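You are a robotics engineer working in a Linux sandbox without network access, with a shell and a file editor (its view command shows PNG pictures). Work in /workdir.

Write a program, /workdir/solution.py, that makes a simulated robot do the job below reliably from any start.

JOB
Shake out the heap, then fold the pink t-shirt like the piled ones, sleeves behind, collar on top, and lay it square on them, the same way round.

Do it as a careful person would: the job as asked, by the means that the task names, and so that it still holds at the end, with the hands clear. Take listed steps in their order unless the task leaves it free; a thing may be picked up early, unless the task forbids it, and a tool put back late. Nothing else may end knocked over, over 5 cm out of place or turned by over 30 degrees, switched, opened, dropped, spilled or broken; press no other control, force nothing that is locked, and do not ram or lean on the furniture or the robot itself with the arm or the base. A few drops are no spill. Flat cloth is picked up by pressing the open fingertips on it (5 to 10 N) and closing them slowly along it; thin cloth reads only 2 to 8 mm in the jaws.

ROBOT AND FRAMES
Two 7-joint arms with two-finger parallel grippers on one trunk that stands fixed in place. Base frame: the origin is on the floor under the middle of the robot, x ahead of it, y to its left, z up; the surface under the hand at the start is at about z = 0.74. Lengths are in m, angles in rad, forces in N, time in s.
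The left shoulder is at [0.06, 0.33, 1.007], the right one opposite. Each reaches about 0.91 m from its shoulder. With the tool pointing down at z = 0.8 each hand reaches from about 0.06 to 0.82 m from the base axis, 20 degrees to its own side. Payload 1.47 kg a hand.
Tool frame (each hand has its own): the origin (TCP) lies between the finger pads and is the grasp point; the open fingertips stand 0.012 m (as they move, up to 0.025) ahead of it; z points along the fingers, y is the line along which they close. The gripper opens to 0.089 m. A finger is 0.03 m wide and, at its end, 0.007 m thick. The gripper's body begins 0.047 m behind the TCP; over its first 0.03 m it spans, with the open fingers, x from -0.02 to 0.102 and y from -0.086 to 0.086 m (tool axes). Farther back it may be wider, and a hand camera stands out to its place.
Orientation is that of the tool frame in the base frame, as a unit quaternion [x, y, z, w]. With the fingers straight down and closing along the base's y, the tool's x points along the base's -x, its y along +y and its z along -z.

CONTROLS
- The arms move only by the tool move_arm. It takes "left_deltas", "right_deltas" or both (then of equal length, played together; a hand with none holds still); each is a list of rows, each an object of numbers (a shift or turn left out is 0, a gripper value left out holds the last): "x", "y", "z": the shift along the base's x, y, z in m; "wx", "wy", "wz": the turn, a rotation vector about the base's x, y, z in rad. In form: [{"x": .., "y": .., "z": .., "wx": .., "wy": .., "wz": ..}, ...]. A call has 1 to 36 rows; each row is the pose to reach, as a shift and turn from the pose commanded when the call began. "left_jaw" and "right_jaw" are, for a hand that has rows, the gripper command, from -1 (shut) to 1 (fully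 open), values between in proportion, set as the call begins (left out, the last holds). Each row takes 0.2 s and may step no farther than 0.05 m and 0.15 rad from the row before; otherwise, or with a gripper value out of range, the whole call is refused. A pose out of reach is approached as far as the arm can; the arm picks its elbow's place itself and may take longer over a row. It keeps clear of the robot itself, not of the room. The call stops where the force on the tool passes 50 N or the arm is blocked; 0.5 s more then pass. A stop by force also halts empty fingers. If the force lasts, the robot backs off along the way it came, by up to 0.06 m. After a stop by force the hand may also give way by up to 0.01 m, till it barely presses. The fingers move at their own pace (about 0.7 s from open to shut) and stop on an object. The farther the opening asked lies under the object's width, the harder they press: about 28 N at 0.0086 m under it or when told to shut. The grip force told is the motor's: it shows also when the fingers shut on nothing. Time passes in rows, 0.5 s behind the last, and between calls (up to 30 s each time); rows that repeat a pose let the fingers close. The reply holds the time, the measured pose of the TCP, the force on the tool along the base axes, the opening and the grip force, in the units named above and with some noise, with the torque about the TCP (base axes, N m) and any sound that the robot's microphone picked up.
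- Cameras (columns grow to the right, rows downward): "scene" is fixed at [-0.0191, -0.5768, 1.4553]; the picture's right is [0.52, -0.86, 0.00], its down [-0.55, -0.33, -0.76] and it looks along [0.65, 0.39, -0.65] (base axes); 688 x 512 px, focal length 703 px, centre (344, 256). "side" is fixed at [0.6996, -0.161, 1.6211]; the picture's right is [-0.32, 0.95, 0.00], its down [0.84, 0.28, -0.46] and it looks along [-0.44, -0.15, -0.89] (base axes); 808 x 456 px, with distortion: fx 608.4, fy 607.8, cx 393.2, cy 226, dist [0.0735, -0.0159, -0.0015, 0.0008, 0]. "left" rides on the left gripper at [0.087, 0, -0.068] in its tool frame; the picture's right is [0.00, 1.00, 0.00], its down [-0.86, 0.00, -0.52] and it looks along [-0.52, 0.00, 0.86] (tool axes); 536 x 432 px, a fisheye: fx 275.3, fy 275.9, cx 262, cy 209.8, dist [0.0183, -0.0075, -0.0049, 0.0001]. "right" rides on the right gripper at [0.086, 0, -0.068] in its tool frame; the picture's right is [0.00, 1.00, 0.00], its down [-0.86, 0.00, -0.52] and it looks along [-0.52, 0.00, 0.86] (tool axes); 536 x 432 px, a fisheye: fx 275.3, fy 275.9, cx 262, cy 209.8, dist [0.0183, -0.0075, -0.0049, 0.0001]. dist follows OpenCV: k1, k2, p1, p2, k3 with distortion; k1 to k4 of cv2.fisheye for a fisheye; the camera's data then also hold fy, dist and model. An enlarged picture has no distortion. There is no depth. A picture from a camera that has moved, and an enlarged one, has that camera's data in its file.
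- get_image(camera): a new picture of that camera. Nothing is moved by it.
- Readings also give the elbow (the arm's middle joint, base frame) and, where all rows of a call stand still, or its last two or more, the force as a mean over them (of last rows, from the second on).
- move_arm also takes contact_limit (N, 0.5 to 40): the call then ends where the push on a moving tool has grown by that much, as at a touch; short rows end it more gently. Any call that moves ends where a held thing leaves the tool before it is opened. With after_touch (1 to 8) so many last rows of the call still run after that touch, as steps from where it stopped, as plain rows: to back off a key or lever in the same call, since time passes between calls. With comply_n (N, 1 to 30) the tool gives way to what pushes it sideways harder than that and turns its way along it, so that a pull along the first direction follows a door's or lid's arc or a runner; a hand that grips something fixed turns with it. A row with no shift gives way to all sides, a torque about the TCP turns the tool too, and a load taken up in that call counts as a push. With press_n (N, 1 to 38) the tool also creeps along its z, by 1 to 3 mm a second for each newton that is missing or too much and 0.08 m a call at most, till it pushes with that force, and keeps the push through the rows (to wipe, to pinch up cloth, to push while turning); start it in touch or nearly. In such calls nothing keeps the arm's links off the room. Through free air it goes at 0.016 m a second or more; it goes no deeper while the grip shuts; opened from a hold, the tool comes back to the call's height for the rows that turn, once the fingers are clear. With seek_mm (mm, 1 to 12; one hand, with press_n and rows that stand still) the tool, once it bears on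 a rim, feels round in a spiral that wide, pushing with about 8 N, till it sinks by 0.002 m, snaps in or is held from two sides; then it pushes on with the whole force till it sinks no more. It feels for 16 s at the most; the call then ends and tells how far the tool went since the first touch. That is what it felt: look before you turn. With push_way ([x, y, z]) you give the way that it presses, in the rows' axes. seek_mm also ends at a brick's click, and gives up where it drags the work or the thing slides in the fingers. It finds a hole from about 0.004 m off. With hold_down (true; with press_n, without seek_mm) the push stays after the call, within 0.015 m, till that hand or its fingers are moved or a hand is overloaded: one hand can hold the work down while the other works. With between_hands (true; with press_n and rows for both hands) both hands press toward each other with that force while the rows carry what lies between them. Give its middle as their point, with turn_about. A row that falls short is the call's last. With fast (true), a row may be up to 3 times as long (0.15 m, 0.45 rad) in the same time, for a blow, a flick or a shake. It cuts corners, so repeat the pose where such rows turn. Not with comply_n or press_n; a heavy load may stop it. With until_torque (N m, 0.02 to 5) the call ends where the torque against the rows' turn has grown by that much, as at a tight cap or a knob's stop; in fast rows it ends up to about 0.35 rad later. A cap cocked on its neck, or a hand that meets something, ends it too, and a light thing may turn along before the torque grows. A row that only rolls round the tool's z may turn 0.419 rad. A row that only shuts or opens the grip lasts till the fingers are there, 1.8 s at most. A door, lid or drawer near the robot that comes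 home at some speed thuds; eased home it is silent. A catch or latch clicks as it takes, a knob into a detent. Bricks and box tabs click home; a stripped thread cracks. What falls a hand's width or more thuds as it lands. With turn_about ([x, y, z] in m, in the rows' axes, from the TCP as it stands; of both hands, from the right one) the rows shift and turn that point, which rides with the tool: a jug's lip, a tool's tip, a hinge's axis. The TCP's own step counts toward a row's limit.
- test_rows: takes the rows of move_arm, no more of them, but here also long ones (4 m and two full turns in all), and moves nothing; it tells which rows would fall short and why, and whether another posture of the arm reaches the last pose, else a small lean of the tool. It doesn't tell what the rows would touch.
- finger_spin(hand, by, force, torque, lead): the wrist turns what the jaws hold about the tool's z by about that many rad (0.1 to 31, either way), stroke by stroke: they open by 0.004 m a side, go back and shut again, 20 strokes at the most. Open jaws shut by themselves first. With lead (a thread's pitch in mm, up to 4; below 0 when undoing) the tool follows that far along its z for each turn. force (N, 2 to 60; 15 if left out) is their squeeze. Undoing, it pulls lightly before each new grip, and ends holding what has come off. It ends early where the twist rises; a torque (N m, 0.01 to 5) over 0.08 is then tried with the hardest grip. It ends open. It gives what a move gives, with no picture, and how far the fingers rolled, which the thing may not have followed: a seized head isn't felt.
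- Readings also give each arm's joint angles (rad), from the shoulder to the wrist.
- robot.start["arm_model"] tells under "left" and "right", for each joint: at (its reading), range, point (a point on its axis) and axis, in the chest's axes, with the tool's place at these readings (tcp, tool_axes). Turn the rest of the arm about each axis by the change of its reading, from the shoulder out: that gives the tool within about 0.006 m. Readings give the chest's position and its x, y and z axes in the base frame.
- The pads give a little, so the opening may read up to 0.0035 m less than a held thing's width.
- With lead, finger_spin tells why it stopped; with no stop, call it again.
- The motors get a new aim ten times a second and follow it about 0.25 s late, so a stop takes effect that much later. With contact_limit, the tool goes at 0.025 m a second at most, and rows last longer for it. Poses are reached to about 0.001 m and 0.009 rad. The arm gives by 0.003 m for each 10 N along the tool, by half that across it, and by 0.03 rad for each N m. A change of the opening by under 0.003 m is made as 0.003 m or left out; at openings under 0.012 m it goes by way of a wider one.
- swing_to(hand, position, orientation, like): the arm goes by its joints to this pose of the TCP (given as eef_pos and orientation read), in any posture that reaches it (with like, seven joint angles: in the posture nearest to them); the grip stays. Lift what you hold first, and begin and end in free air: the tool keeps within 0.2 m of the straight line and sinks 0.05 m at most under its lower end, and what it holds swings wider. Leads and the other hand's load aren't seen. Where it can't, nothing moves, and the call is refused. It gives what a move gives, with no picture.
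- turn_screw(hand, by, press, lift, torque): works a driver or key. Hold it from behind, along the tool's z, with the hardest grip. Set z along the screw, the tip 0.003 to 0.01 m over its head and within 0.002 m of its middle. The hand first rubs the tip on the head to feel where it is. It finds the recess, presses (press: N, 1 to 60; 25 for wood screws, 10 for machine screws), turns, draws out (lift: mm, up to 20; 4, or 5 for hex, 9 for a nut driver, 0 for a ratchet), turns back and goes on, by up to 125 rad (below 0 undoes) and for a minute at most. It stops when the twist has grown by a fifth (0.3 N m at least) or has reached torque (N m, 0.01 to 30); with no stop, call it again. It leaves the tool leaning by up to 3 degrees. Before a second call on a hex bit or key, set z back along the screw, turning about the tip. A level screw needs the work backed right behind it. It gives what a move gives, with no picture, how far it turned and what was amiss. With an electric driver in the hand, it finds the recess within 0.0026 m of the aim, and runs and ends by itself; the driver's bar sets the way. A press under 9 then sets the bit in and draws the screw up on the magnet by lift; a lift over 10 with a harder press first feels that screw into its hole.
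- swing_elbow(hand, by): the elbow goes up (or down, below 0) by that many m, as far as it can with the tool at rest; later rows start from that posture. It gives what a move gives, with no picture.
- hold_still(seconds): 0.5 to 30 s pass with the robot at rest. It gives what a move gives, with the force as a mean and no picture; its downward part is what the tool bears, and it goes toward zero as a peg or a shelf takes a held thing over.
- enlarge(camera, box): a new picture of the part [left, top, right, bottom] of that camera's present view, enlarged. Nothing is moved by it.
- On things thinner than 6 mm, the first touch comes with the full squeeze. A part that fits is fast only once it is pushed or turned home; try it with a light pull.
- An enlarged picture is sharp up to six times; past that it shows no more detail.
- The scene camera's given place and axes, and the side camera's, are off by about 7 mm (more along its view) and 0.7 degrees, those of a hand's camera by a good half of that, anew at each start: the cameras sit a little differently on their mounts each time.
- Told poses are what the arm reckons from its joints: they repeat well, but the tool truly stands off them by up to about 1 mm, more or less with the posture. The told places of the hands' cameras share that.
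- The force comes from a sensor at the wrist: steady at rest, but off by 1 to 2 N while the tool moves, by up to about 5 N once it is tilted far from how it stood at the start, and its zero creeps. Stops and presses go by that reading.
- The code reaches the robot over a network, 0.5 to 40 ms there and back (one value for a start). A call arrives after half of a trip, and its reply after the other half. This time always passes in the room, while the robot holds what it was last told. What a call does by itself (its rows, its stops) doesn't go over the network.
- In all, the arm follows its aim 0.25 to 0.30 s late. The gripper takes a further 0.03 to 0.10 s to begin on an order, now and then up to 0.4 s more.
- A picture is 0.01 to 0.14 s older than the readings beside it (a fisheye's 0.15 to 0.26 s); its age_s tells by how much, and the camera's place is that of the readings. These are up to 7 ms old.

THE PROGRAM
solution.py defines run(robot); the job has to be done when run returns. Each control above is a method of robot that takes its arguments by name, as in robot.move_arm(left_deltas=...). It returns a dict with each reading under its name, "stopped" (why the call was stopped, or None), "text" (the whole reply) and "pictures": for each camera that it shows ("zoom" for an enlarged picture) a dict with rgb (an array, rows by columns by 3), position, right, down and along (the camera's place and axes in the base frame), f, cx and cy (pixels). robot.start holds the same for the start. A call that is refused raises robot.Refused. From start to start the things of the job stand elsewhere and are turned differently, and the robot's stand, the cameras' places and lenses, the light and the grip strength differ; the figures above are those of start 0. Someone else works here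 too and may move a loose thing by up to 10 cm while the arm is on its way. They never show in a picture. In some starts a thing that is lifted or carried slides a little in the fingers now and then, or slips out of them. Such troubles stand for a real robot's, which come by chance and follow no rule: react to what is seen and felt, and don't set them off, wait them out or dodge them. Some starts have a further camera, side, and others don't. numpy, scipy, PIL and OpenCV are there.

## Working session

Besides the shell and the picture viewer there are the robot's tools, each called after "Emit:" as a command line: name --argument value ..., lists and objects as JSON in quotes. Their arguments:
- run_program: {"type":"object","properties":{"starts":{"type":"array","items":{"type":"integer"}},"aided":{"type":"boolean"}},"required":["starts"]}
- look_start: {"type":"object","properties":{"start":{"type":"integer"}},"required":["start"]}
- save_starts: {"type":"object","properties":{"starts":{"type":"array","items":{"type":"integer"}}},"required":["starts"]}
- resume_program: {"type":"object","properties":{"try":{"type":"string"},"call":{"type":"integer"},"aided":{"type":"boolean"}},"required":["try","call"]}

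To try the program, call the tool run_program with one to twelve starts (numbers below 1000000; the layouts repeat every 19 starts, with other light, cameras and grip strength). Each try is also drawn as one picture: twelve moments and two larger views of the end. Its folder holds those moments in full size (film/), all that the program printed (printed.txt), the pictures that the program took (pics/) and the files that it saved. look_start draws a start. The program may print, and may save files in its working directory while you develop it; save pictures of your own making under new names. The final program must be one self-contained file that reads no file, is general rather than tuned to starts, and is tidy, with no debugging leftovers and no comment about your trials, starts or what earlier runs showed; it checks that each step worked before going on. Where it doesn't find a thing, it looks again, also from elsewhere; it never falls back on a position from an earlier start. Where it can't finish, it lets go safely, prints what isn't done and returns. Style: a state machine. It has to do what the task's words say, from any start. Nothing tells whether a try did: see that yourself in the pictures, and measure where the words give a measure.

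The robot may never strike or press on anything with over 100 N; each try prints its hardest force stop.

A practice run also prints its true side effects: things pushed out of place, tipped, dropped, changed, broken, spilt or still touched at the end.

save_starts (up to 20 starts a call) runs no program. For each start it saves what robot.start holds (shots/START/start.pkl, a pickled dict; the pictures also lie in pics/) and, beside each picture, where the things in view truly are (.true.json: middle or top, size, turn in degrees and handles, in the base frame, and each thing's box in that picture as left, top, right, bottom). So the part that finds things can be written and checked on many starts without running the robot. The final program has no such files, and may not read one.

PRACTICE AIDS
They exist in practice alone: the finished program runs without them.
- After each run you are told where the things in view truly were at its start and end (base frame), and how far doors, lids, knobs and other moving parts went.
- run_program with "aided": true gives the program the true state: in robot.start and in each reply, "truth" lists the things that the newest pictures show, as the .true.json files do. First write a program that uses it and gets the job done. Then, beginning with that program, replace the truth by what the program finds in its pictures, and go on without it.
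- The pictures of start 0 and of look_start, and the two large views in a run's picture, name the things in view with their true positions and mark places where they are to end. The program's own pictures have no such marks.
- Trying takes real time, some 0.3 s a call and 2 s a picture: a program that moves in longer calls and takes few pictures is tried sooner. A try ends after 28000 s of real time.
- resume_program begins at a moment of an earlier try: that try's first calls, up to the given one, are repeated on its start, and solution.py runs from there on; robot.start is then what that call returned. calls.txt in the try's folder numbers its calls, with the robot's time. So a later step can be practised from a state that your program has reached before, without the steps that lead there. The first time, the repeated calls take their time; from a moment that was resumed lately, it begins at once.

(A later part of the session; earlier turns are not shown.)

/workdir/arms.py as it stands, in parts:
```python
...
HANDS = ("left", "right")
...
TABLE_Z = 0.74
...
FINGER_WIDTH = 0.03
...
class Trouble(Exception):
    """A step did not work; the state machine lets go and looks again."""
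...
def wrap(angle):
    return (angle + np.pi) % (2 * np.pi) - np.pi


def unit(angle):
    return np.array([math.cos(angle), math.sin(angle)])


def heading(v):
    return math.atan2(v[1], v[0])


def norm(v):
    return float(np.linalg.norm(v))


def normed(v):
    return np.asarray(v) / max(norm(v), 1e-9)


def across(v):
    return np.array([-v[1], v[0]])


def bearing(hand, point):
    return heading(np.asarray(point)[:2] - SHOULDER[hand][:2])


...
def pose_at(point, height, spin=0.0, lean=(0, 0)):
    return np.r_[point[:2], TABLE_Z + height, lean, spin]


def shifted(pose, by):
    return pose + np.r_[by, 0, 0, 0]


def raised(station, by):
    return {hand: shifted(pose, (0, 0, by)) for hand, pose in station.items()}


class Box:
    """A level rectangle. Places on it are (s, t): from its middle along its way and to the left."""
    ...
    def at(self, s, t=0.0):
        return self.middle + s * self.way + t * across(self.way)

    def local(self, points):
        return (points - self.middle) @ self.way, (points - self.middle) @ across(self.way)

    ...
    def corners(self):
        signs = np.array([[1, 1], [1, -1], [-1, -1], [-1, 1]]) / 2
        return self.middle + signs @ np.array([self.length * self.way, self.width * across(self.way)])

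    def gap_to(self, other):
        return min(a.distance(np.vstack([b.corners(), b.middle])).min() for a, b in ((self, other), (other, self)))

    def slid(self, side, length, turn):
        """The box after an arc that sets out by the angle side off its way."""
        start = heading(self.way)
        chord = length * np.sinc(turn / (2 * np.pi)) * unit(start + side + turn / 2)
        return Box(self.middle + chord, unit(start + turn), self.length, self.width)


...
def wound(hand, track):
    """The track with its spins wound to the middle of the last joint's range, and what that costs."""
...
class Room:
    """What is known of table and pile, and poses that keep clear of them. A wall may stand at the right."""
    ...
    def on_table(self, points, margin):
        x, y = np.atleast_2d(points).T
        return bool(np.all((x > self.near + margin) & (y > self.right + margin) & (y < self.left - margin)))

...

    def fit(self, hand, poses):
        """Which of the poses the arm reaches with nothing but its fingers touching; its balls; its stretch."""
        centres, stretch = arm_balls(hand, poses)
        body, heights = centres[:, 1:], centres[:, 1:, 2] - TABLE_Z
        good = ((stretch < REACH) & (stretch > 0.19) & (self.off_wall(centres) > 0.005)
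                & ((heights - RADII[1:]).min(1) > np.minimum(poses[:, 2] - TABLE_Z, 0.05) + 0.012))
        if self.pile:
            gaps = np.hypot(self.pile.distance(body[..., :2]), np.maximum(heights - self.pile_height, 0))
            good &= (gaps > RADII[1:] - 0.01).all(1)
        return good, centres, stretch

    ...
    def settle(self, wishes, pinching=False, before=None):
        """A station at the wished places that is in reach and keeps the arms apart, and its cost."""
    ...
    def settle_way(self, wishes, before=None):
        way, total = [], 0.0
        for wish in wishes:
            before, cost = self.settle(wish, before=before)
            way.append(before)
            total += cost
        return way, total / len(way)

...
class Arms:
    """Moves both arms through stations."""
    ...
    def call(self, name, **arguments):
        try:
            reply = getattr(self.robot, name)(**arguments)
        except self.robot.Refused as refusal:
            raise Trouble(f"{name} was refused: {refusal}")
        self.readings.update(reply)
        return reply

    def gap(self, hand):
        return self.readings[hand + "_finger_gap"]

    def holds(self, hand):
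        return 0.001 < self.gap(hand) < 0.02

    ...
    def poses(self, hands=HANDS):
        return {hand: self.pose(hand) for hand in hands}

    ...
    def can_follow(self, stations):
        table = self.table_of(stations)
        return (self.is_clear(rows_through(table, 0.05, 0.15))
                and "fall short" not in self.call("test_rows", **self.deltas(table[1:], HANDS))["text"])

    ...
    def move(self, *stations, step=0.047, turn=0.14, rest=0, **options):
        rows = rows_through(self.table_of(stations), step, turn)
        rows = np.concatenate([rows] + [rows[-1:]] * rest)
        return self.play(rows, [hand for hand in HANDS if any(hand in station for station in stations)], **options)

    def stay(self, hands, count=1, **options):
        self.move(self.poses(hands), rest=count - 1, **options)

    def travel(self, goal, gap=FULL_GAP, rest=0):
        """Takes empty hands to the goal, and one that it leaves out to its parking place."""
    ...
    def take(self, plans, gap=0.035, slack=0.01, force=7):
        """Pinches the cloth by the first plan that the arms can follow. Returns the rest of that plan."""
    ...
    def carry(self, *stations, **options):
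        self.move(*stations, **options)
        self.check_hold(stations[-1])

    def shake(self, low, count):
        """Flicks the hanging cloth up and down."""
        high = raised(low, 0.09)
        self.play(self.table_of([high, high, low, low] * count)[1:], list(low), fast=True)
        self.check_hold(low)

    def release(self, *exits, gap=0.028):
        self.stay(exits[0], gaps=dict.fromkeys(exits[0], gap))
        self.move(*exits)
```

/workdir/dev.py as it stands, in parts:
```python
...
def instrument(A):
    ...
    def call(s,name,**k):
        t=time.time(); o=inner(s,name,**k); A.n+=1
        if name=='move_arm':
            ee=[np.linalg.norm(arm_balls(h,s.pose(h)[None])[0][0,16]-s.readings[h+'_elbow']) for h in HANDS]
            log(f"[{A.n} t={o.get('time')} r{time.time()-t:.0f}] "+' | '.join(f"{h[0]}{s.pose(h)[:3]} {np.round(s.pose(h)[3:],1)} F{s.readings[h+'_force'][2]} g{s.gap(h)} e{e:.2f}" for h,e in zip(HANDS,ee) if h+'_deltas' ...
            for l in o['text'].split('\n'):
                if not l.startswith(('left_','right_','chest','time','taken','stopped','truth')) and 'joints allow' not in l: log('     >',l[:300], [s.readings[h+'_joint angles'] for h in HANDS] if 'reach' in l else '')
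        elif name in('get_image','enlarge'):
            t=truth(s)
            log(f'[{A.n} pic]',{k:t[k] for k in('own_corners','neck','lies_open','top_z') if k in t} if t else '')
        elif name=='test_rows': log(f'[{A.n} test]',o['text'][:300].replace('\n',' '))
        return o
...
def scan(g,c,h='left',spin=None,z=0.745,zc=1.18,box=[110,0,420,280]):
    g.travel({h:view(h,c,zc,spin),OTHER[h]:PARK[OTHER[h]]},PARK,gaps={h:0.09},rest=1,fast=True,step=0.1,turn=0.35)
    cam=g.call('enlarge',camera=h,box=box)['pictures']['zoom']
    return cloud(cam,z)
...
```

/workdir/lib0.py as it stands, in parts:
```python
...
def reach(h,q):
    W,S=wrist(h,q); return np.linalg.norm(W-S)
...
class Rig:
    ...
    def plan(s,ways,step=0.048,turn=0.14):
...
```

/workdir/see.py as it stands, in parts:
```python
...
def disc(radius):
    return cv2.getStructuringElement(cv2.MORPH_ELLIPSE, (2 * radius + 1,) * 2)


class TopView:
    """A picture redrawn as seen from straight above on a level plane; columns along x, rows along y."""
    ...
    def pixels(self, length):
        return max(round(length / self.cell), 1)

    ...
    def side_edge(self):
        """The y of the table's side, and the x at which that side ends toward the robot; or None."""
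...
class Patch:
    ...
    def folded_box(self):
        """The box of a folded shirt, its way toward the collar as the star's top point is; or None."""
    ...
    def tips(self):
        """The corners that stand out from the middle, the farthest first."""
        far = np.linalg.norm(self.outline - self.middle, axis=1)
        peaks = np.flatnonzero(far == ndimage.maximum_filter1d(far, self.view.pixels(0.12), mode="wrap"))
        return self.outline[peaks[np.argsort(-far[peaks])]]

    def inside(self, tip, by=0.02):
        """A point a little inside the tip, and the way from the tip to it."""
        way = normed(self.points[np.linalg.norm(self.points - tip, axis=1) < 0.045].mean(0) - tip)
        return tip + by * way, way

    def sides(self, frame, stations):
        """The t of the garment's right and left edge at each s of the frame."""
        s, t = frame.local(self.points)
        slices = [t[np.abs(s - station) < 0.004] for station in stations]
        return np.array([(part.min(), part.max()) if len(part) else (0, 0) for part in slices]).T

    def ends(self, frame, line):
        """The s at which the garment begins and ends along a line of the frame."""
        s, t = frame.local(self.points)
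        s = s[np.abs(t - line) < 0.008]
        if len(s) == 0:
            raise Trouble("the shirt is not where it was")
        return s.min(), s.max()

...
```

```bash
cd /workdir; python - <<'E'
s=open('see.py').read()
s=s.replace('''        """The corners that stand out from the middle, the farthest first."""
        far = np.linalg.norm(self.outline - self.middle, axis=1)
        peaks = np.flatnonzero(far == ndimage.maximum_filter1d(far, self.view.pixels(0.12), mode="wrap"))
        return self.outline[peaks[np.argsort(-far[peaks])]]
''','''        """The corners that stand out from the middle; far and blunt ones, like a sleeve's end, first."""
        far = np.linalg.norm(self.outline - self.middle, axis=1)
        peaks = self.outline[far == ndimage.maximum_filter1d(far, self.view.pixels(0.12), mode="wrap")]
        filled = [(np.linalg.norm(self.points - tip, axis=1) < 0.025).sum() * self.view.cell ** 2 for tip in peaks]
        return peaks[np.argsort(-np.linalg.norm(peaks - self.middle, axis=1) - 100 * np.array(filled))]
''')
s+='''
    def front(self):
        """If the shirt lies face up at full length: a frame at its star that points to the collar."""
        star = self.star()
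        if star is None:
            return None
        frames = [Box(star[0], unit(star[1] + k * 2 * np.pi / 5), 0, 0) for k in range(5)]
        frame = min(frames, key=lambda frame: self.ends(frame, 0)[0])
        stations = np.linspace(-0.26, -0.07, 9)
        for _ in range(2):
            slope = np.polyfit(stations, self.sides(frame, stations).mean(0), 1)[0]
            frame.way = unit(heading(frame.way) + math.atan(slope))
        s, t = frame.local(self.points)
        for line in (-0.065, 0.065):
            along = s[np.abs(t - line) < 0.01]
            if len(along) == 0 or along.min() > -0.27 or along.max() < 0.105 or np.ptp(along) < 0.405:
                return None
        return frame

    def creased(self, box):
        """The length of the dark lines in the box, the print left out."""
        shade = cv2.morphologyEx(self.view.log[..., 0], cv2.MORPH_BLACKHAT, disc(self.view.pixels(0.006)))
        star = self.star()
        plain = self.mask & (self.depth > 0.01) & (box.distance(self.view.points) == 0)
        if star:
            plain &= np.linalg.norm(self.view.points - star[0], axis=2) > 0.066
        count, _, stats, _ = cv2.connectedComponentsWithStats((plain & (shade > 0.11)).astype("u1"))
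        lengths = np.hypot(stats[1:, 2], stats[1:, 3]) * self.view.cell
        return lengths[lengths > 0.02].sum()
'''
open('see.py','w').write(s)
E
cat > tracks.py <<'E'
from see import *

# ---------------------------------------------------------------- tracks

SHIRT_LENGTH, SHIRT_SPAN = 0.44, 0.46
HANG = 0.42                 # how far the shirt hangs below its pinched hem or shoulders
FOLD_BULGE = 0.0125         # a side fold comes to lie this far outside the pinched line
END_BULGE = 0.006           # and the cross fold this far
ARCS = [(side, length, turn) for side in np.arange(4) * np.pi / 2 for length in np.arange(0.01, 0.62, 0.015)
        for turn in np.arange(-0.7, 0.71, 0.07) if abs(turn) <= length / 0.35]


def pair_tracks(points, path, spin):
    """Two tracks about a path of (middle, height, turn) or (middle, height, turn, lean)."""
    half = (points[0] - points[1]) / 2
    return [[pose_at(middle + side * norm(half) * unit(heading(half) + turn), height, spin + turn, *lean)
             for middle, height, turn, *lean in path] for side in (1, -1)]


def line_track(point, inward, spin, height, end, way, length):
    """One point is lifted till all hangs from it, and drawn down along the way to the end."""
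    start = end - length * way
    over = (point + 0.1 * inward + start) / 2
    path = [(point, height + 0.003), (point + 0.04 * inward, 0.18), (point + 0.1 * inward, 0.36), (over, 0.5),
            (start, 0.53), (end - 0.55 * length * way, 0.25), (end - 0.15 * length * way, 0.05), (end, 0.015),
            (end, 0.1)]
    return [pose_at(at, rise, spin) for at, rise in path]


def sleeve_tracks(points, spin, end):
    """Two ends are lifted, turned across the robot's front and drawn away from it till their middle is at end."""
    middle, ahead = points.mean(0), unit(0)
    turn = wrap(2 * (np.pi / 2 - heading(points[0] - points[1]))) / 2
    path = [(middle, 0.003, 0), (middle, 0.12, 0), (end - 0.2 * ahead, 0.39, turn), (end - 0.38 * ahead, 0.37, turn),
            (end - 0.2 * ahead, 0.17, turn), (end - 0.06 * ahead, 0.04, turn), (end, 0.012, turn), (end, 0.1, turn)]
    return pair_tracks(points, path, spin)


def lay_tracks(points, outward, end, way, flip):
    """Two points of an edge are lifted, turned and drawn along the way till their middle is at end.

    The edge leads, so the same face stays up if outward is turned onto the way, and the other if against it.
    """
    middle = points.mean(0)
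    turn = wrap(heading(way) + np.pi * flip - heading(outward))
    first, start = middle - 0.15 * outward, end - (HANG + 0.05) * way
    path = [(middle, 0.003, 0), (middle - 0.04 * outward, 0.12, 0), (first, 0.33, 0), (first, HANG + 0.04, 0)]
    path += [(first + (start - first) * k, HANG + 0.04 - 0.03 * k, turn * k) for k in (0.33, 0.67, 1)]
    path += [(end - 0.27 * way, 0.22, turn), (end - 0.08 * way, 0.04, turn), (end, 0.012, turn), (end, 0.1, turn)]
    return pair_tracks(points, path, heading(points[0] - points[1]) + np.pi / 2)


def tuck_tracks(points, inward):
    """Two points of a fold line rise till the flap hangs free, and come down so that it trails under."""
    middle, top, lean = points.mean(0), 0.165, 0.4 * inward
    path = [(0, 0.003, 0), (0.06 * top, 0.4 * top, 0), (0.3 * top, 0.78 * top, 0), (0.72 * top, top, 0),
            (0.62 * top, 0.8 * top, 0), (0.25 * top, 0.42 * top, 0.5), (0.008, 0.03, 1), (0, 0.012, 1),
            (-0.015, 0.03, 1), (-0.02, 0.1, 1)]
    return pair_tracks(points, [(middle + by * inward, height, 0, k * lean) for by, height, k in path],
                       heading(inward) + np.pi / 2)


def stack_tracks(points, way, pile, height):
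    """The strip is lifted by its cross fold and drawn over the pile from the collar's end, the hem underneath."""
    middle, turn = points.mean(0), wrap(heading(pile.way) - heading(way))
    end, hang, lean = pile.at(END_BULGE - pile.length / 2), pile.length - END_BULGE, 0.4 * pile.way
    start, top = end + (hang + 0.025) * pile.way, height + hang + 0.025
    path = [(middle, 0.003, 0), (middle, 0.1, 0), (middle, top, 0), ((middle + start) / 2, top, turn / 2),
            (start, top, turn), (start, top - 0.05, turn),
            (end + 0.5 * hang * pile.way, height + 0.45 * hang, turn, lean / 2),
            (end + 0.025 * pile.way, height + 0.035, turn, lean), (end, height + 0.018, turn, lean),
            (end - 0.015 * pile.way, height + 0.036, turn, lean), (end - 0.02 * pile.way, height + 0.1, turn, lean)]
    return pair_tracks(points, path, heading(across(way)))


def push_track(pile, side, length, turn, lean):
    """The open fingers, leaning tips first, set down behind the pile, slide it along an arc and draw back."""
    behind = (pile.length if abs(math.cos(side)) > 0.5 else pile.width) / 2 + FINGER_WIDTH / 2
    track = []
    for k, extra in [(0, 0.022), *((k, 0) for k in np.linspace(0, 1, 9)), (1, 0.015)]:
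        box = pile.slid(side, k * length, k * turn)
        way = heading(pile.way) + side + k * turn
        track.append(pose_at(box.middle - (behind + extra) * unit(way), 0.0, way, lean * unit(way)))
    return np.array(track)


def strain(points):
    """How far the farther hand has to stretch to hold the two points."""
    return min(max(map(distance_from, hands, points)) for hands in (HANDS, HANDS[::-1]))


def loading_strain(pile):
    return strain([pile.at(pile.length / 2 + 0.025, side * pile.width / 2) for side in (1, -1)])
E
cat > job.py <<'E'
from tracks import *
import collections
import enum

# ---------------------------------------------------------------- the job

State = enum.Enum("State", "SURVEY ASSESS DRAW_OUT SHAKE_OUT SPREAD TURN_OVER FOLD_SIDE FETCH_PILE STACK "
                           "CLEAR_PILE RETURN_PILE CHECK DONE")
MOST_VISITS = {State.SURVEY: 4, State.ASSESS: 70, State.RETURN_PILE: 14, State.FOLD_SIDE: 16}
FOLD_STATIONS = np.linspace(-0.27, 0.08, 15)


class Job:
    """Each state's method does one step and returns the next state."""

    def __init__(self, robot):
        self.room = Room()
        self.arms = Arms(robot, self.room)
        self.visits = collections.Counter()
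        self.home = None            # where the pile belongs
        self.fetched = False        # whether the pile has been slid away from there
        self.expected = None        # where to look for the shirt first
        self.cloth = None           # the shirt as it was last seen
        self.shaken = False
        self.lays = 0               # two-hand lays since the shirt was last drawn out
        self.shakes = 0
        self.held = None            # the ends of the last shake

    def run(self):
        state = State.SURVEY
        while state is not State.DONE:
            self.visits[state] += 1
            if self.visits[state] > MOST_VISITS.get(state, 12):
                return self.give_up(state)
            try:
                state = getattr(self, state.name.lower())()
            except Trouble as trouble:
                print(f"{state.name}: {trouble}")
                self.let_go()
                state = State.ASSESS if self.home else State.SURVEY
        print("The pink t-shirt lies folded on the pile.")

    # ------------------------------------------------------------ looking

    def wide_view(self, hand, y, height=0.004):
        """A top view of the table round y from the hand's whole picture."""
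        self.arms.travel({hand: pose_at((0.42, y), 0.46, lean=(0.4, 0))}, rest=2)
        picture = self.arms.call("get_image", camera=hand)["pictures"][hand]
        return TopView(picture, (0.55, y), np.array([0.45, 0.8]), height, 0.003)

    def close_view(self, point, distance):
        """An enlarged picture from the right hand above the point."""
        x, y = np.clip(point[0] - 0.05, 0.27, 0.66), np.clip(point[1], self.room.right + 0.14, 0.2)
        station, _ = self.room.settle({"right": pose_at((x, y), distance, lean=(0.25, 0))})
        self.arms.travel(station, rest=2)
        return self.arms.call("enlarge", camera="right", box=[110, 0, 420, 280])["pictures"]["zoom"]

    def find(self, colour, guess, height, distance):
        """The garment of that colour, seen whole from above: at the guess, or wherever a wider look shows it."""
        places = [max(-0.5, self.room.right + 0.25), 0.15]
        for _ in range(5):
            if guess is None:
                view = self.wide_view("right", places[0], height)
                places.reverse()
            else:
                view = TopView(self.close_view(guess, distance), guess, 0.42, height)
            patch = view.patch(getattr(view, colour))
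            if patch and patch.whole and guess is not None:
                return patch
            guess = patch and patch.middle
            distance = min(distance + 0.06, 0.5)
        raise Trouble(f"no {colour} shirt is seen whole")

    def find_cloth(self):
        self.cloth = self.find("pink", self.expected, 0.004, 0.44)
        self.expected = self.cloth.middle
        return self.cloth

    def find_pile(self, guess):
        """Measures the bare pile. Its rounded rim shows a little less than it is."""
        box = self.find("teal", guess, self.room.pile_height - 0.005, 0.34).folded_box()
        if box is None:
            raise Trouble("the pile's print is not seen")
        self.room.pile = Box(box.middle, box.way, box.length + 0.01, box.width + 0.008)
        if not self.fetched:
            self.home = self.room.pile
        return self.room.pile

    def feel_down(self, pose, to):
        """Lowers the right hand from the pose till it touches; returns the pose there."""
        self.arms.move({"right": pose}, step=0.03)
        if not self.arms.move({"right": np.r_[pose[:2], to, pose[3:]]}, step=0.01, contact_limit=4):
            raise Trouble("the hand touched nothing")
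        return self.arms.pose("right")

    # ------------------------------------------------------------ planning

    def push_plan(self, cost, leans):
        """The cheapest arc along which the right hand can slide the pile: its track, and the pile at its end."""
        pile = self.room.pile
        ranked = sorted(((cost(pile.slid(*arc)) + 0.05 * arc[1] + 0.02 * abs(arc[2]), arc) for arc in ARCS))
        bare = Room()
        bare.right = self.room.right
        for price, (side, length, turn) in ranked[:150]:
            boxes = [pile.slid(side, k * length, k * turn) for k in (0.5, 1)]
            if price > 5 or not all(self.room.on_table(box.corners(), -0.005) for box in boxes):
                continue
            for lean in leans:
                options = []
                for flip in (np.pi, 0):
                    try:
                        track, wrist = wound("right", push_track(pile, side, length, turn, lean) + [0, 0, 0, 0, 0, flip])
                    except Trouble:
                        continue
                    if bare.fit("right", track)[0].all():
                        options.append((wrist + 0.3 * (flip == 0), track))
                if options:
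                    return min(options, key=lambda option: option[0])[1], boxes[-1]
        raise Trouble("the pile cannot be slid that way")

    def dock_plan(self, strip=None):
        """How to slide the pile to where both hands reach over it; no track if they already do."""
        pile = self.room.pile
        if loading_strain(pile) < 0.82:
            return None, pile

        def cost(box):
            if loading_strain(box) > 0.78 or not self.room.on_table(box.corners(), 0.01):
                return np.inf
            if strip and box.gap_to(strip) < 0.02:
                return np.inf
            return box.corners()[:, 1].max() + 0.05 * norm(box.middle - pile.middle) + 2 * max(loading_strain(box) - 0.75, 0)

        return self.push_plan(cost, (0.0, -0.1, -0.2, -0.3))

    def can_fold_at(self, middle, way, dock):
        return way @ dock.way > -0.3 and Box(middle, way, SHIRT_LENGTH, dock.width).gap_to(dock) > 0.025

    def work_places(self):
        """Where the spread shirt may lie, as (cost, box); places where it can be folded and stacked first."""
        dock, places = self.dock_plan()[1], []
        for angle, x, y in itertools.product(np.radians(np.arange(-180, 180, 15)), np.arange(0.4, 0.7, 0.03),
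                                             np.arange(-0.3, 0.3, 0.03)):
            box = Box((x, y), unit(angle), SHIRT_LENGTH, 0.34)
            sleeves = Box(box.at(0.1), box.way, 0.14, SHIRT_SPAN)
            if (self.room.on_table(box.corners(), 0.025) and self.room.on_table(sleeves.corners(), -0.03)
                    and box.corners()[:, 0].min() > 0.24
                    and min(box.gap_to(self.room.pile), sleeves.gap_to(self.room.pile) + 0.02) > 0.04):
                pairs = [[box.at(s, t) for t in (0.135, -0.135)] for s in (-0.2, 0.27)]
                pairs += [[box.at(s, t) for s in (-0.2, 0.18)] for t in (0.08, -0.08)]
                cost = sum(30 * max(strain(pair) - 0.6, 0) ** 2 for pair in pairs) + 0.1 * (1 - box.way @ dock.way)
                places.append((cost + 3 * (not self.can_fold_at(box.middle, box.way, dock)), box))
        return sorted(places, key=lambda place: place[0])

    def lay_plans(self, points, outward, by_hem):
        """Plans for laying the shirt at a work place: by its hem, or turned over by its shoulders."""
        found, tried = [], collections.Counter()
        for cost, box in self.work_places():
            angle = round(heading(box.way), 2)
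            tried[angle] += 1
            if tried[angle] > 3 or (found and cost > found[0][0]) or len(found) == 4:
                continue
            if by_hem:
                plans = self.room.plans(lay_tracks(points, outward, box.at(-0.2), -box.way, False))
                for side in (1, -1) if plans and cost < 3 else ():
                    tracks = tuck_tracks(np.array([box.at(s, side * 0.08) for s in (-0.2, 0.18)]), -side * across(box.way))
                    folds = self.room.plans([track[:8:3] for track in tracks])
                    cost += folds[0][0] if folds else 3
            else:
                plans = self.room.plans(lay_tracks(points, outward, box.at(0.18), box.way, True))
            if plans:
                found = sorted(found + [(cost + plans[0][0], plans[0][1])], key=lambda plan: plan[0])
        return found

    def side_to_fold(self, frame):
        """Which side of the shirt sticks out, 1 for the left, -1 the right or 0; None if one is too narrow."""
        right, left = self.cloth.sides(frame, FOLD_STATIONS)
        half = self.room.pile.width / 2
        if min(left.min(), -right.max()) < half - 0.025:
            return None
        over = {1: left.max() - half, -1: -right.min() - half}
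        side = max(over, key=over.get)
        return side if over[side] > 0.014 else 0

    # ------------------------------------------------------------ states

    def survey(self):
        """Finds the table's edges and the pile, and feels how high that is."""
        room, y = self.room, min(self.arms.pose("right")[1], -0.3)
        for _ in range(3):
            view = self.wide_view("right", y, 0.0)
            edge = view.side_edge()
            if edge and y - 0.65 < edge[0] < y:
                break
            y -= 0.2
        else:
            raise Trouble("the table's right edge is not seen")
        room.right, room.near = edge[0], max(edge[1], 0.18)
        pile, heap = view.patch(view.teal), view.patch(view.pink)
        self.expected = heap and heap.middle
        edge = self.wide_view("left", 0.3, 0.0).side_edge()
        if edge is None or edge[0] < room.right + 0.8:
            raise Trouble("the table's left edge is not seen")
        room.left = edge[0]
        spot = pile.middle if pile else self.find("teal", None, 0.04, 0.34).middle
        above, _ = room.settle({"right": pose_at(spot, 0.15, bearing("right", spot))})
        self.arms.travel(above, gap=0)
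        room.pile_height = self.feel_down(raised(above, -0.06)["right"], TABLE_Z)[2] - TABLE_Z
        self.arms.move(above)
        if self.find_pile(spot).distance(spot) > 0 or room.pile_height < 0.01:
            self.home = None
            raise Trouble("the pile was not under the hand")
        return State.ASSESS

    def assess(self):
        """Looks at the shirt and picks the step that it needs."""
        cloth = self.find_cloth()
        on_pile = np.mean(self.room.pile.distance(cloth.points) == 0)
        if on_pile > 0.6 and self.shaken:
            return State.CHECK
        if on_pile > 0.1 and self.visits[State.DRAW_OUT]:
            return State.CLEAR_PILE
        frame = cloth.front() if self.shaken else None
        if frame and cloth.creased(Box(frame.at(-0.11), frame.way, 0.3, 0.15)) < 0.12:
            side = self.side_to_fold(frame)
            if side == 0:
                return State.FETCH_PILE
            if side and (not cloth.hems() or self.can_fold_at(frame.at(-0.08), frame.way, self.dock_plan()[1])):
                return State.FOLD_SIDE
        if self.fetched:
            return State.RETURN_PILE
        hems = [frame for seam, frame in cloth.hems() if seam > 0.04]
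        if hems and self.shaken and self.lays < 5:
            long = np.ptp(hems[0].local(cloth.points)[0]) > 0.41
            return State.TURN_OVER if long and cloth.star() is None else State.SPREAD
        if self.shakes < 3 and self.visits[State.DRAW_OUT] and self.ends_to_shake() is not None:
            return State.SHAKE_OUT
        return State.DRAW_OUT

    def middle_y(self, half):
        """The y nearest to the robot's middle with half a width of free table on both sides."""
        return min(max(self.room.pile.corners()[:, 1].max() + half, 0), self.room.left - 0.27)

    def draw_out(self):
        """Lifts the heap by one corner, shakes it and draws it out into a line."""
        tips = self.cloth.tips()
        point, inward = self.cloth.inside(tips[(self.visits[State.DRAW_OUT] - 1) // 3 % min(len(tips), 2)])
        end = np.array([max(0.42, self.room.near + 0.2), self.middle_y(0.3) + 0.21])
        plans = [plan for spin in (0, np.pi / 2) for plan in
                 self.room.plans([line_track(point, inward, heading(inward) + spin, 0, end, unit(np.pi / 2), 0.5)])]
        way = self.arms.take(sorted(plans, key=lambda plan: plan[0]), slack=0.03)
        self.arms.carry(*way[:3])
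        self.arms.shake(way[2], 2)
        self.expected, self.lays, self.shakes, self.held = end - [0, 0.21], 0, 0, None
        self.arms.carry(*way[3:-1])
        self.arms.release(way[-1])
        return State.ASSESS

    def ends_to_shake(self):
        """Two corners about as far apart as the sleeves, other than the two that were held last."""
        tips = self.cloth.tips()[:5]
        pairs = [np.array(pair) for pair in itertools.combinations(tips, 2) if norm(pair[0] - pair[1]) > 0.33]
        if self.held is not None:
            pairs = [pair for pair in pairs
                     if np.linalg.norm(pair[:, None] - self.held, axis=2).min(1).max() > 0.1]
        return max(pairs, key=lambda pair: norm(pair[0] - pair[1]), default=None)

    def shake_out(self):
        """Takes both ends, stretches and shakes the shirt between them and lays it down hem first."""
        self.shakes += 1
        points = np.array([self.cloth.inside(tip)[0] for tip in self.ends_to_shake()])
        end = np.array([max(0.66, self.room.near + 0.41), self.middle_y(0.27)])
        line = heading(points[0] - points[1])
        plans = [plan for spin in (0, np.pi / 2) for plan in self.room.plans(sleeve_tracks(points, line + spin, end))]
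        way = self.arms.take(sorted(plans, key=lambda plan: plan[0]), slack=0.02)
        self.expected = end - [0.17, 0]
        self.arms.carry(*way[:2])

        def apart(station, by):
            return {hand: shifted(station[hand], (0, side * by / 2, 0)) for hand, side in zip(HANDS, (1, -1))}

        span = way[1]["left"][1] - way[1]["right"][1]
        self.arms.move(apart(way[1], max(0.5 - span, 0.01)), step=0.005, contact_limit=4)
        more = self.arms.pose("left")[1] - self.arms.pose("right")[1] - span - 0.015
        way, _ = self.room.settle_way([apart(station, more) for station in way[1:]])
        self.arms.carry(way[0])
        self.arms.shake(way[0], 2)
        self.arms.carry(*way[1:-1])
        self.arms.release(way[-1])
        self.shaken, self.held = True, np.array([way[-1][hand][:2] for hand in HANDS])
        return State.ASSESS

    def lay(self, plans, gap):
        self.lays += 1
        way = self.arms.take(plans, gap)
        self.expected = np.mean([way[-4][hand][:2] for hand in HANDS], axis=0)
        self.arms.carry(*way[:3])
        self.arms.shake(way[2], 1)
        self.arms.carry(*way[3:-1])
        self.arms.release(way[-1])
        self.held = None
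        return State.ASSESS

    def spread(self):
        """Takes the hem by its corners and lays the shirt out flat where it can be folded."""
        hem = self.cloth.hems()[0][1]
        points = np.array([hem.at(0.018, side * (hem.width / 2 - 0.018)) for side in (1, -1)])
        return self.lay(self.lay_plans(points, -hem.way, True), 0.035)

    def turn_over(self):
        """Takes a shirt that lies face down by its shoulders and lays it face up."""
        hem = self.cloth.hems()[0][1]
        points = np.array([hem.at(self.cloth.ends(hem, t)[1] - 0.02, t) for t in (0.105, -0.105)])
        return self.lay(self.lay_plans(points, hem.way, False), 0.03)

    def fold_side(self):
        """Folds one side with its sleeve behind the body."""
        frame, half = self.cloth.front(), self.room.pile.width / 2
        side = self.side_to_fold(frame)
        other = -side * self.cloth.sides(frame, FOLD_STATIONS)[(1 - side) // 2]
        if other.max() < half + 0.014:
            slope, offset = np.polyfit(FOLD_STATIONS, -side * other, 1)
            frame = Box(frame.at(0, (offset + side * half) / 2), unit(heading(frame.way) + slope), 0, 0)
        line = side * (half - FOLD_BULGE)
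        first, last = self.cloth.ends(frame, line)
        points = np.array([frame.at(first + 0.018, line), frame.at(last - 0.02, line)])
        way = self.arms.take(self.room.plans(tuck_tracks(points, -side * across(frame.way))))
        self.arms.carry(*way[:3], step=0.035)
        self.arms.carry(*way[3:-2], step=0.025)
        self.arms.release(*way[-2:], gap=0.025)
        return State.ASSESS

    def push(self, track):
        """Slides the pile along the track with the open fingers just above the table."""
        above, _ = self.room.settle({"right": shifted(track[0], (0, 0, 0.12))})
        self.arms.travel(above)
        touch = self.feel_down(shifted(track[0], (0, 0, 0.06)), TABLE_Z - 0.03)
        if touch[2] > TABLE_Z + 0.005:
            raise Trouble("the fingers met something above the table")
        stations = [{"right": np.r_[pose[:2], touch[2] + 0.006, pose[3:]]} for pose in track]
        self.arms.move(*stations, step=0.012)
        self.arms.move(self.room.settle(raised(stations[-1], 0.13))[0])

    def fetch_pile(self):
        """Slides the pile into the reach of both hands, if it lies beyond."""
        strip = self.cloth.box(self.cloth.front().way)
        self.find_pile(self.room.pile.middle)
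        track, dock = self.dock_plan(strip)
        if track is None:
            return State.STACK
        self.fetched = True
        try:
            self.push(track)
        finally:
            self.find_pile(dock.middle)
        return State.ASSESS

    def stack(self):
        """Folds the strip across as it is lifted, and lays it on the pile."""
        cloth, pile = self.find_cloth(), self.room.pile
        frame = cloth.front()
        if frame is None:
            raise Trouble("the strip has come apart")
        right, left = cloth.sides(frame, FOLD_STATIONS)
        slope, offset = np.polyfit(FOLD_STATIONS, (right + left) / 2, 1)
        frame = Box(frame.at(0, offset), unit(heading(frame.way) + slope), 0, 0)
        fold = frame.local(cloth.outline)[0].max() - pile.length + END_BULGE
        (right,), (left,) = cloth.sides(frame, [fold])
        half = (left - right) / 2 - 0.012
        points = np.array([frame.at(fold, half), frame.at(fold, -half)])
        way = self.arms.take(self.room.plans(stack_tracks(points, frame.way, pile, self.room.pile_height)), 0.04, force=9)
        self.arms.carry(*way[:2], step=0.035)
        self.expected = pile.middle
        self.arms.carry(*way[2:4], step=0.03, turn=0.1, rest=3)
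        self.arms.carry(*way[4:-2], step=0.025)
        self.arms.release(*way[-2:], gap=0.025)
        return State.CHECK

    def find_packet(self):
        return self.find("pink", self.room.pile.middle, self.room.pile_height + 0.006, 0.34)

    def misfit(self, packet):
        """By how much the packet's edges miss the pile's: collar, fold, left, right; above 0 where it sticks out."""
        pile = self.room.pile
        s, t = pile.local(packet.outline)
        return np.array([s.max(), -s.min(), t.max(), -t.min()]) - np.repeat([pile.length, pile.width], 2) / 2

    def check(self):
        """Judges the shirt on the pile."""
        packet = self.find_packet()
        box, misfit = packet.folded_box(), self.misfit(packet)
        return State.RETURN_PILE if self.fetched else State.DONE

    def return_pile(self):
        """Slides the pile back to where it stood."""
        home = self.home
        track, end = self.push_plan(lambda box: norm(box.middle - home.middle) + 0.03 * norm(box.way - home.way), (0.3, 0.2))
        self.push(track)
        self.room.pile, self.fetched = end, False
        self.expected = end.middle
        return State.CHECK

    def clear_pile(self):
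        return State.DONE

    # ------------------------------------------------------------ ending

    def let_go(self):
        """Lowers what the hands hold to just above table or pile, opens them and lifts them clear."""
        arms, floor = self.arms, TABLE_Z + self.room.pile_height + 0.05
        holding = {hand: pose for hand, pose in arms.poses().items() if arms.holds(hand) and pose[2] > floor}
        steps = (lambda: holding and arms.move({hand: np.r_[pose[:2], floor, pose[3:]] for hand, pose in holding.items()}),
                 lambda: arms.stay(HANDS, 3, gaps={hand: max(arms.gap(hand), 0.04) for hand in HANDS}),
                 lambda: arms.move({hand: np.r_[pose[:2], max(pose[2], floor + 0.05), pose[3:]]
                                    for hand, pose in arms.poses().items()}))
        for step in steps:
            try:
                step()
            except Trouble as trouble:
                print(f"While letting go: {trouble}")

    def give_up(self, state):
        self.let_go()
        print(f"Not done: {state.name} failed too often, so the pink t-shirt is not folded neatly on the pile.")


def run(robot):
    Job(robot).run()
E
cat > t2.py <<'E'
from job import *
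import time,sys
np.set_printoptions(suppress=True,precision=3)
L={0:(0.441,-0.633,1,.238,-.989),1:(0.402,-0.798,-31,.18,-1.082),2:(0.349,-0.228,9,.18,-.578),3:(0.343,-0.56,10,.19,-.887),4:(0.609,-0.306,1,.334,-.638),5:(0.457,-0.325,-9,.24,-.638),6:(0.437,-0.236,-6,.2,-.5),7:(0.46,-0.198,-4,.289,-.593),8:(0.682,-0.345,10,.388,-.689),9:(0.559,-0.263,13,.277,-.584),10:(0.447,-0.705,1,.286,-1.03),11:(0.559,-0.751,23,.289,-1.025),12:(0.483,-0.70,30,.25,-1.0),15:(0.548,-0.711,21,.29,-1.0),16:(0.5,-.741,-8,.28,-1.03),18:(0.612,-0.348,-21,.33,-.64)}
def mk(k):
    x,y,a,near,right=L[k]; j=Job.__new__(Job); j.room=r=Room(); r.near,r.right,r.left=near,right,right+1.265; r.pile=Box((x,y),unit(math.radians(a)),0.224,0.187); r.pile_height=0.042; return j
def B(b): return f'({b.middle[0]:.2f},{b.middle[1]:.2f},{math.degrees(heading(b.way)):.0f})'
if __name__=='__main__':
  for k in L:
    j=mk(k); r=j.room; home=r.pile; t=time.time(); o=f'{k} {B(home)} '
    try:
        tr,dock=j.dock_plan(); o+=f'dock {B(dock)} {loading_strain(dock):.2f} lean {0 if tr is None else norm(tr[0][3:5]):.1f} t{time.time()-t:.1f}'
        end=np.array([max(0.66,r.near+0.41),j.middle_y(0.27)])
        pts=np.array([end+[-0.31,0.135],end+[-0.31,-0.135]]); P=j.lay_plans(pts,unit(np.pi),True)
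        w=P[0][1][-2]; m=(w['left'][:2]+w['right'][:2])/2; w=P[0][1][-5]; u=normed((w['left'][:2]+w['right'][:2])/2-m); box=Box(m+0.2*u,u,.44,.19)
        o+=f' place {B(box)} {[round(float(c),2) for c,_ in P]} t{time.time()-t:.1f}'
        r.pile=dock; S=r.plans(stack_tracks(np.array([box.at(0,0.082),box.at(0,-0.082)]),u,dock,0.042)); o+=f' stack {[round(float(c),2) for c,_ in S][:1]}'
        S=r.plans(sleeve_tracks(np.array([[max(.42,r.near+.2),end[1]+.2],[max(.42,r.near+.2),end[1]-.2]]),0,end)); o+=f' sleeve {[round(float(c),2) for c,_ in S][:1]}'
        if tr is not None:
            tr,e=j.push_plan(lambda box: norm(box.middle - home.middle) + 0.03 * norm(box.way - home.way), (0.3, 0.2)); o+=f' back {B(e)}'
    except (Trouble,IndexError) as e: o+=f' !! {e}'
    print(o,flush=True)
E
python t2.py
```

```text
0 (0.44,-0.63,1) dock (0.39,-0.45,29) 0.75 lean 0.0 t0.2 place (0.46,-0.03,90) [0.64, 0.65, 0.69, 0.7] t3.1 stack [0.43] sleeve [0.0] !! the pile cannot be slid that way
1 (0.40,-0.80,-31) dock (0.50,-0.31,9) 0.77 lean 0.0 t0.1 place (0.46,-0.03,0) [0.6, 0.73] t2.4 stack [0.3] sleeve [0.0] back (0.40,-0.80,-31)
2 (0.35,-0.23,9) dock (0.35,-0.23,9) 0.60 lean 0.0 t0.0 place (0.43,0.15,-90) [0.96, 0.99, 1.04, 1.15] t3.2 stack [1.28] sleeve [0.0]
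3 (0.34,-0.56,10) dock (0.32,-0.42,6) 0.75 lean 0.0 t0.1 place (0.43,-0.03,90) [0.68, 0.68, 0.69, 0.69] t3.1 stack [0.41] sleeve [0.0] !! the pile cannot be slid that way
4 (0.61,-0.31,1) dock (0.48,-0.32,13) 0.75 lean 0.0 t0.1 place (0.55,0.06,-90) [1.04, 1.18, 1.25] t2.6 stack [1.36] sleeve [0.0] back (0.48,-0.33,13)
5 (0.46,-0.33,-9) dock (0.46,-0.33,-9) 0.80 lean 0.0 t0.0 place (0.49,0.09,-75) [0.63, 0.67, 0.72, 0.74] t2.9 stack [0.53] sleeve [0.0]
6 (0.44,-0.24,-6) dock (0.44,-0.24,-6) 0.71 lean 0.0 t0.0 place (0.43,0.15,-90) [0.95, 0.99, 1.02, 1.13] t3.2 stack [0.54] sleeve [0.0]
7 (0.46,-0.20,-4) dock (0.46,-0.20,-4) 0.70 lean 0.0 t0.0 place (0.49,0.18,-90) [1.41, 1.65, 1.76] t1.8 stack [0.57] sleeve [0.0]
8 (0.68,-0.34,10) dock (0.63,-0.21,30) 0.75 lean 0.0 t0.1 place (0.64,0.18,-75) [4.3, 4.54, 4.62, 4.87] t1.5 stack [1.5] sleeve [0.04] back (0.68,-0.34,10)
9 (0.56,-0.26,13) dock (0.56,-0.26,13) 0.77 lean 0.0 t0.0 place (0.49,0.12,-90) [0.98, 1.13, 1.2, 1.46] t2.5 stack [0.76] sleeve [0.0]
10 (0.45,-0.70,1) dock (0.43,-0.34,5) 0.75 lean 0.0 t0.1 place (0.61,-0.06,105) [2.16, 2.44, 2.58, 5.59] t2.8 stack [0.8] sleeve [0.0] back (0.45,-0.70,1)
11 (0.56,-0.75,23) dock (0.43,-0.39,15) 0.76 lean 0.3 t0.1 place (0.61,-0.06,105) [2.14, 2.39, 2.44, 5.57] t2.6 stack [0.82] sleeve [0.0] back (0.56,-0.75,23)
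12 (0.48,-0.70,30) dock (0.38,-0.39,6) 0.76 lean 0.0 t0.1 place (0.46,-0.03,90) [0.68, 0.74, 0.75, 0.77] t2.8 stack [0.26] sleeve [0.0] back (0.48,-0.70,30)
15 (0.55,-0.71,21) dock (0.44,-0.39,17) 0.76 lean 0.2 t0.1 place (0.49,-0.00,90) [0.81, 0.87, 0.89, 0.95] t2.8 stack [0.27] sleeve [0.0] back (0.55,-0.71,21)
16 (0.50,-0.74,-8) dock (0.44,-0.44,32) 0.76 lean 0.0 t0.1 place (0.49,-0.03,90) [0.7, 0.72, 0.79, 1.02] t2.7 stack [0.4] sleeve [0.0] back (0.50,-0.74,-8)
18 (0.61,-0.35,-21) dock (0.46,-0.32,-1) 0.77 lean 0.0 t0.2 place (0.55,0.06,-90) [1.01, 1.16, 1.23, 3.1] t3.4 stack [0.76] sleeve [0.0] !! the pile cannot be slid that way
```

```bash
cd /workdir; python - <<'E'
s=open('job.py').read()
a=s.index('    def push_plan'); b=s.index('    def can_fold_at')
s=s[:a]+'''    def push_plan(self, cost, leans, reversible=False):
        """The cheapest arc along which the right hand can slide the pile: its track, and the pile at its end."""
        pile = self.room.pile
        ranked = sorted((cost(pile.slid(*arc)) + 0.05 * arc[1] + 0.05 * abs(arc[2]), arc) for arc in ARCS)
        for price, (side, length, turn) in ranked[:400]:
            track = self.room.push_way(pile, (side, length, turn), leans) if price < np.inf else None
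            end = pile.slid(side, length, turn)
            if track is not None and not (
                    reversible and self.room.push_way(end, (side + np.pi, length, -turn), LOADED_LEANS) is None):
                return track, end
        raise Trouble("the pile cannot be slid that way")

    def dock_plan(self, strip=None):
        """How to slide the pile to where both hands reach over it; no track if they already do."""
        pile = self.room.pile
        if loading_strain(pile) < 0.83:
            return None, pile

        def cost(box):
            if loading_strain(box) > 0.81 or (strip and box.gap_to(strip) < 0.02):
                return np.inf
            return box.corners()[:, 1].max() + 1.5 * max(loading_strain(box) - 0.77, 0)

        return self.push_plan(cost, BARE_LEANS, True)

'''+s[b:]
s=s.replace("self.room.push_way(","push_way(self.room, ")
s=s.replace("norm(box.way - home.way), (0.3, 0.2))","norm(box.way - home.way), LOADED_LEANS)")
a=s.index('        for angle, x, y in itertools'); b=s.index('        return sorted(places')
s=s[:a]+'''        for angle, x, y in itertools.product(np.radians(np.arange(-180, 180, 15)), np.arange(0.4, 0.68, 0.02),
                                             np.arange(-0.2, 0.26, 0.02)):
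            box = Box((x, y), unit(angle), SHIRT_LENGTH, BODY_WIDTH)
            corners = box.corners()
            if not self.room.on_table(corners, 0.0) or corners[:, 0].min() < 0.24:
                continue
            sleeves = Box(box.at(0.1), box.way, 0.14, SHIRT_SPAN)
            if min(box.gap_to(self.room.pile), sleeves.gap_to(self.room.pile) + 0.02) > 0.035:
                pairs = [[box.at(s, t) for t in (0.135, -0.135)] for s in (-0.2, 0.26)]
                pairs += [[box.at(s, t) for s in (-0.2, 0.18)] for t in (0.08, -0.08)]
                cost = (sum(25 * max(strain(pair) - 0.62, 0) ** 2 for pair in pairs) + 0.3 * (1 - box.way @ dock.way)
                        + sum(0.15 * (not self.room.on_table(corners, margin)) for margin in (0.015, 0.03)))
                places.append((cost + 3 * (not self.can_fold_at(box.middle, box.way, dock)), box))
'''+s[b:]
s=s.replace('''        self.arms.travel(above)
        touch =''','''        self.arms.travel(above)
        if not self.arms.can_follow([{"right": shifted(pose, (0, 0, 0.02))} for pose in track]):
            raise Trouble("the arm cannot follow the push")
        touch =''')
open('job.py','w').write(s)
s=open('tracks.py').read()
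s=s.replace("SHIRT_LENGTH, SHIRT_SPAN = 0.44, 0.46","SHIRT_LENGTH, BODY_WIDTH, SHIRT_SPAN = 0.44, 0.32, 0.46")
s=s.replace("end - (HANG + 0.05) * way","end - (HANG + 0.04) * way")
s=s.replace("ARCS = [","BARE_LEANS = (0.0, -0.1, -0.2, -0.3)      # how the fingers may lean, tips first, to slide the bare pile\nLOADED_LEANS = (0.3, 0.2)                 # and to slide it without touching the shirt on top\nARCS = [")
s=s.replace('''def strain(points)''','''def push_way(room, pile, arc, leans):
    """The right hand's track for that arc, or None if hand or pile would not keep to the table and in reach."""
    side, length, turn = arc
    if not all(room.on_table(pile.slid(side, k * length, k * turn).corners(), -0.005) for k in (0.5, 1)):
        return None
    for lean in leans:
        options = []
        for flip in (np.pi, 0):
            try:
                track, cost = wound("right", push_track(pile, *arc, lean) + [0, 0, 0, 0, 0, flip])
            except Trouble:
                continue
            if room.on_table(track[:, :2], 0.02) and room.fit("right", track, False)[0].all():
                options.append((cost + 0.3 * (flip == 0), track))
        if options:
            return min(options, key=lambda option: option[0])[1]
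    return None


def strain(points)''')
open('tracks.py','w').write(s)
s=open('arms.py').read()
s=s.replace("def fit(self, hand, poses):","def fit(self, hand, poses, mind_pile=True):").replace("        if self.pile:\n","        if self.pile and mind_pile:\n").replace("stretch > 0.19","stretch > 0.17")
open('arms.py','w').write(s)
s=open('t2.py').read().replace("(0.3, 0.2))","LOADED_LEANS)")
open('t2.py','w').write(s)
E
python t2.py
```

```text
0 (0.44,-0.63,1) dock (0.40,-0.47,29) 0.77 lean 0.0 t0.2 place (0.48,-0.08,75) [0.54, 0.56, 0.58, 0.71] t4.0 stack [0.41] sleeve [0.0] back (0.44,-0.63,1)
1 (0.40,-0.80,-31) dock (0.48,-0.38,9) 0.81 lean 0.0 t0.2 place (0.46,-0.02,0) [0.33, 0.37, 0.43] t4.6 stack [0.35] sleeve [0.0] back (0.40,-0.80,-31)
2 (0.35,-0.23,9) dock (0.35,-0.23,9) 0.60 lean 0.0 t0.0 place (0.46,0.08,0) [0.51, 0.55, 0.65, 0.82] t5.2 stack [0.39] sleeve [0.0]
3 (0.34,-0.56,10) dock (0.33,-0.45,6) 0.78 lean 0.0 t0.3 place (0.46,-0.00,0) [0.29, 0.32, 0.32, 0.63] t5.3 stack [0.56] sleeve [0.0] back (0.34,-0.56,10)
4 (0.61,-0.31,1) dock (0.51,-0.32,13) 0.77 lean 0.0 t0.2 place (0.54,0.06,-90) [1.07, 1.12, 1.13, 1.34] t4.1 stack [1.35] sleeve [0.0] back (0.61,-0.31,1)
5 (0.46,-0.33,-9) dock (0.46,-0.33,-9) 0.80 lean 0.0 t0.0 place (0.50,0.08,-75) [0.66, 0.75, 0.77, 0.78] t4.0 stack [0.53] sleeve [0.0]
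6 (0.44,-0.24,-6) dock (0.44,-0.24,-6) 0.71 lean 0.0 t0.0 place (0.46,0.10,0) [0.55, 0.64, 0.68, 0.75] t4.4 stack [0.37] sleeve [0.0]
7 (0.46,-0.20,-4) dock (0.46,-0.20,-4) 0.70 lean 0.0 t0.0 place (0.48,0.16,-90) [1.12, 1.2, 1.27] t3.0 stack [0.54] sleeve [0.0]
8 (0.68,-0.34,10)  !! the pile cannot be slid that way
9 (0.56,-0.26,13) dock (0.56,-0.26,13) 0.77 lean 0.0 t0.0 place (0.52,0.10,-75) [0.9, 0.98, 1.04, 1.05] t3.3 stack [0.68] sleeve [0.0]
10 (0.45,-0.70,1) dock (0.41,-0.43,13) 0.79 lean 0.0 t0.1 place (0.48,-0.04,90) [0.8, 0.81, 0.81, 0.82] t3.4 stack [0.32] sleeve [0.0] back (0.45,-0.70,1)
11 (0.56,-0.75,23) dock (0.43,-0.47,27) 0.79 lean 0.3 t0.1 place (0.48,-0.04,90) [0.73, 0.74, 0.75, 0.75] t3.4 stack [0.45] sleeve [0.0] back (0.56,-0.75,23)
12 (0.48,-0.70,30) dock (0.38,-0.47,18) 0.79 lean 0.0 t0.1 place (0.50,-0.08,75) [0.63, 0.64, 0.77, 0.77] t3.8 stack [0.48] sleeve [0.0] back (0.48,-0.70,30)
15 (0.55,-0.71,21) dock (0.44,-0.52,41) 0.81 lean 0.2 t0.2 place (0.48,-0.04,90) [0.67, 0.68, 0.69, 0.7] t3.6 stack [] sleeve [0.0] back (0.55,-0.71,21)
16 (0.50,-0.74,-8) dock (0.44,-0.46,32) 0.78 lean 0.0 t0.1 place (0.48,-0.04,90) [0.7, 0.72, 0.72, 0.73] t3.8 stack [0.44] sleeve [0.0] back (0.50,-0.74,-8)
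18 (0.61,-0.35,-21)  !! the pile cannot be slid that way
```

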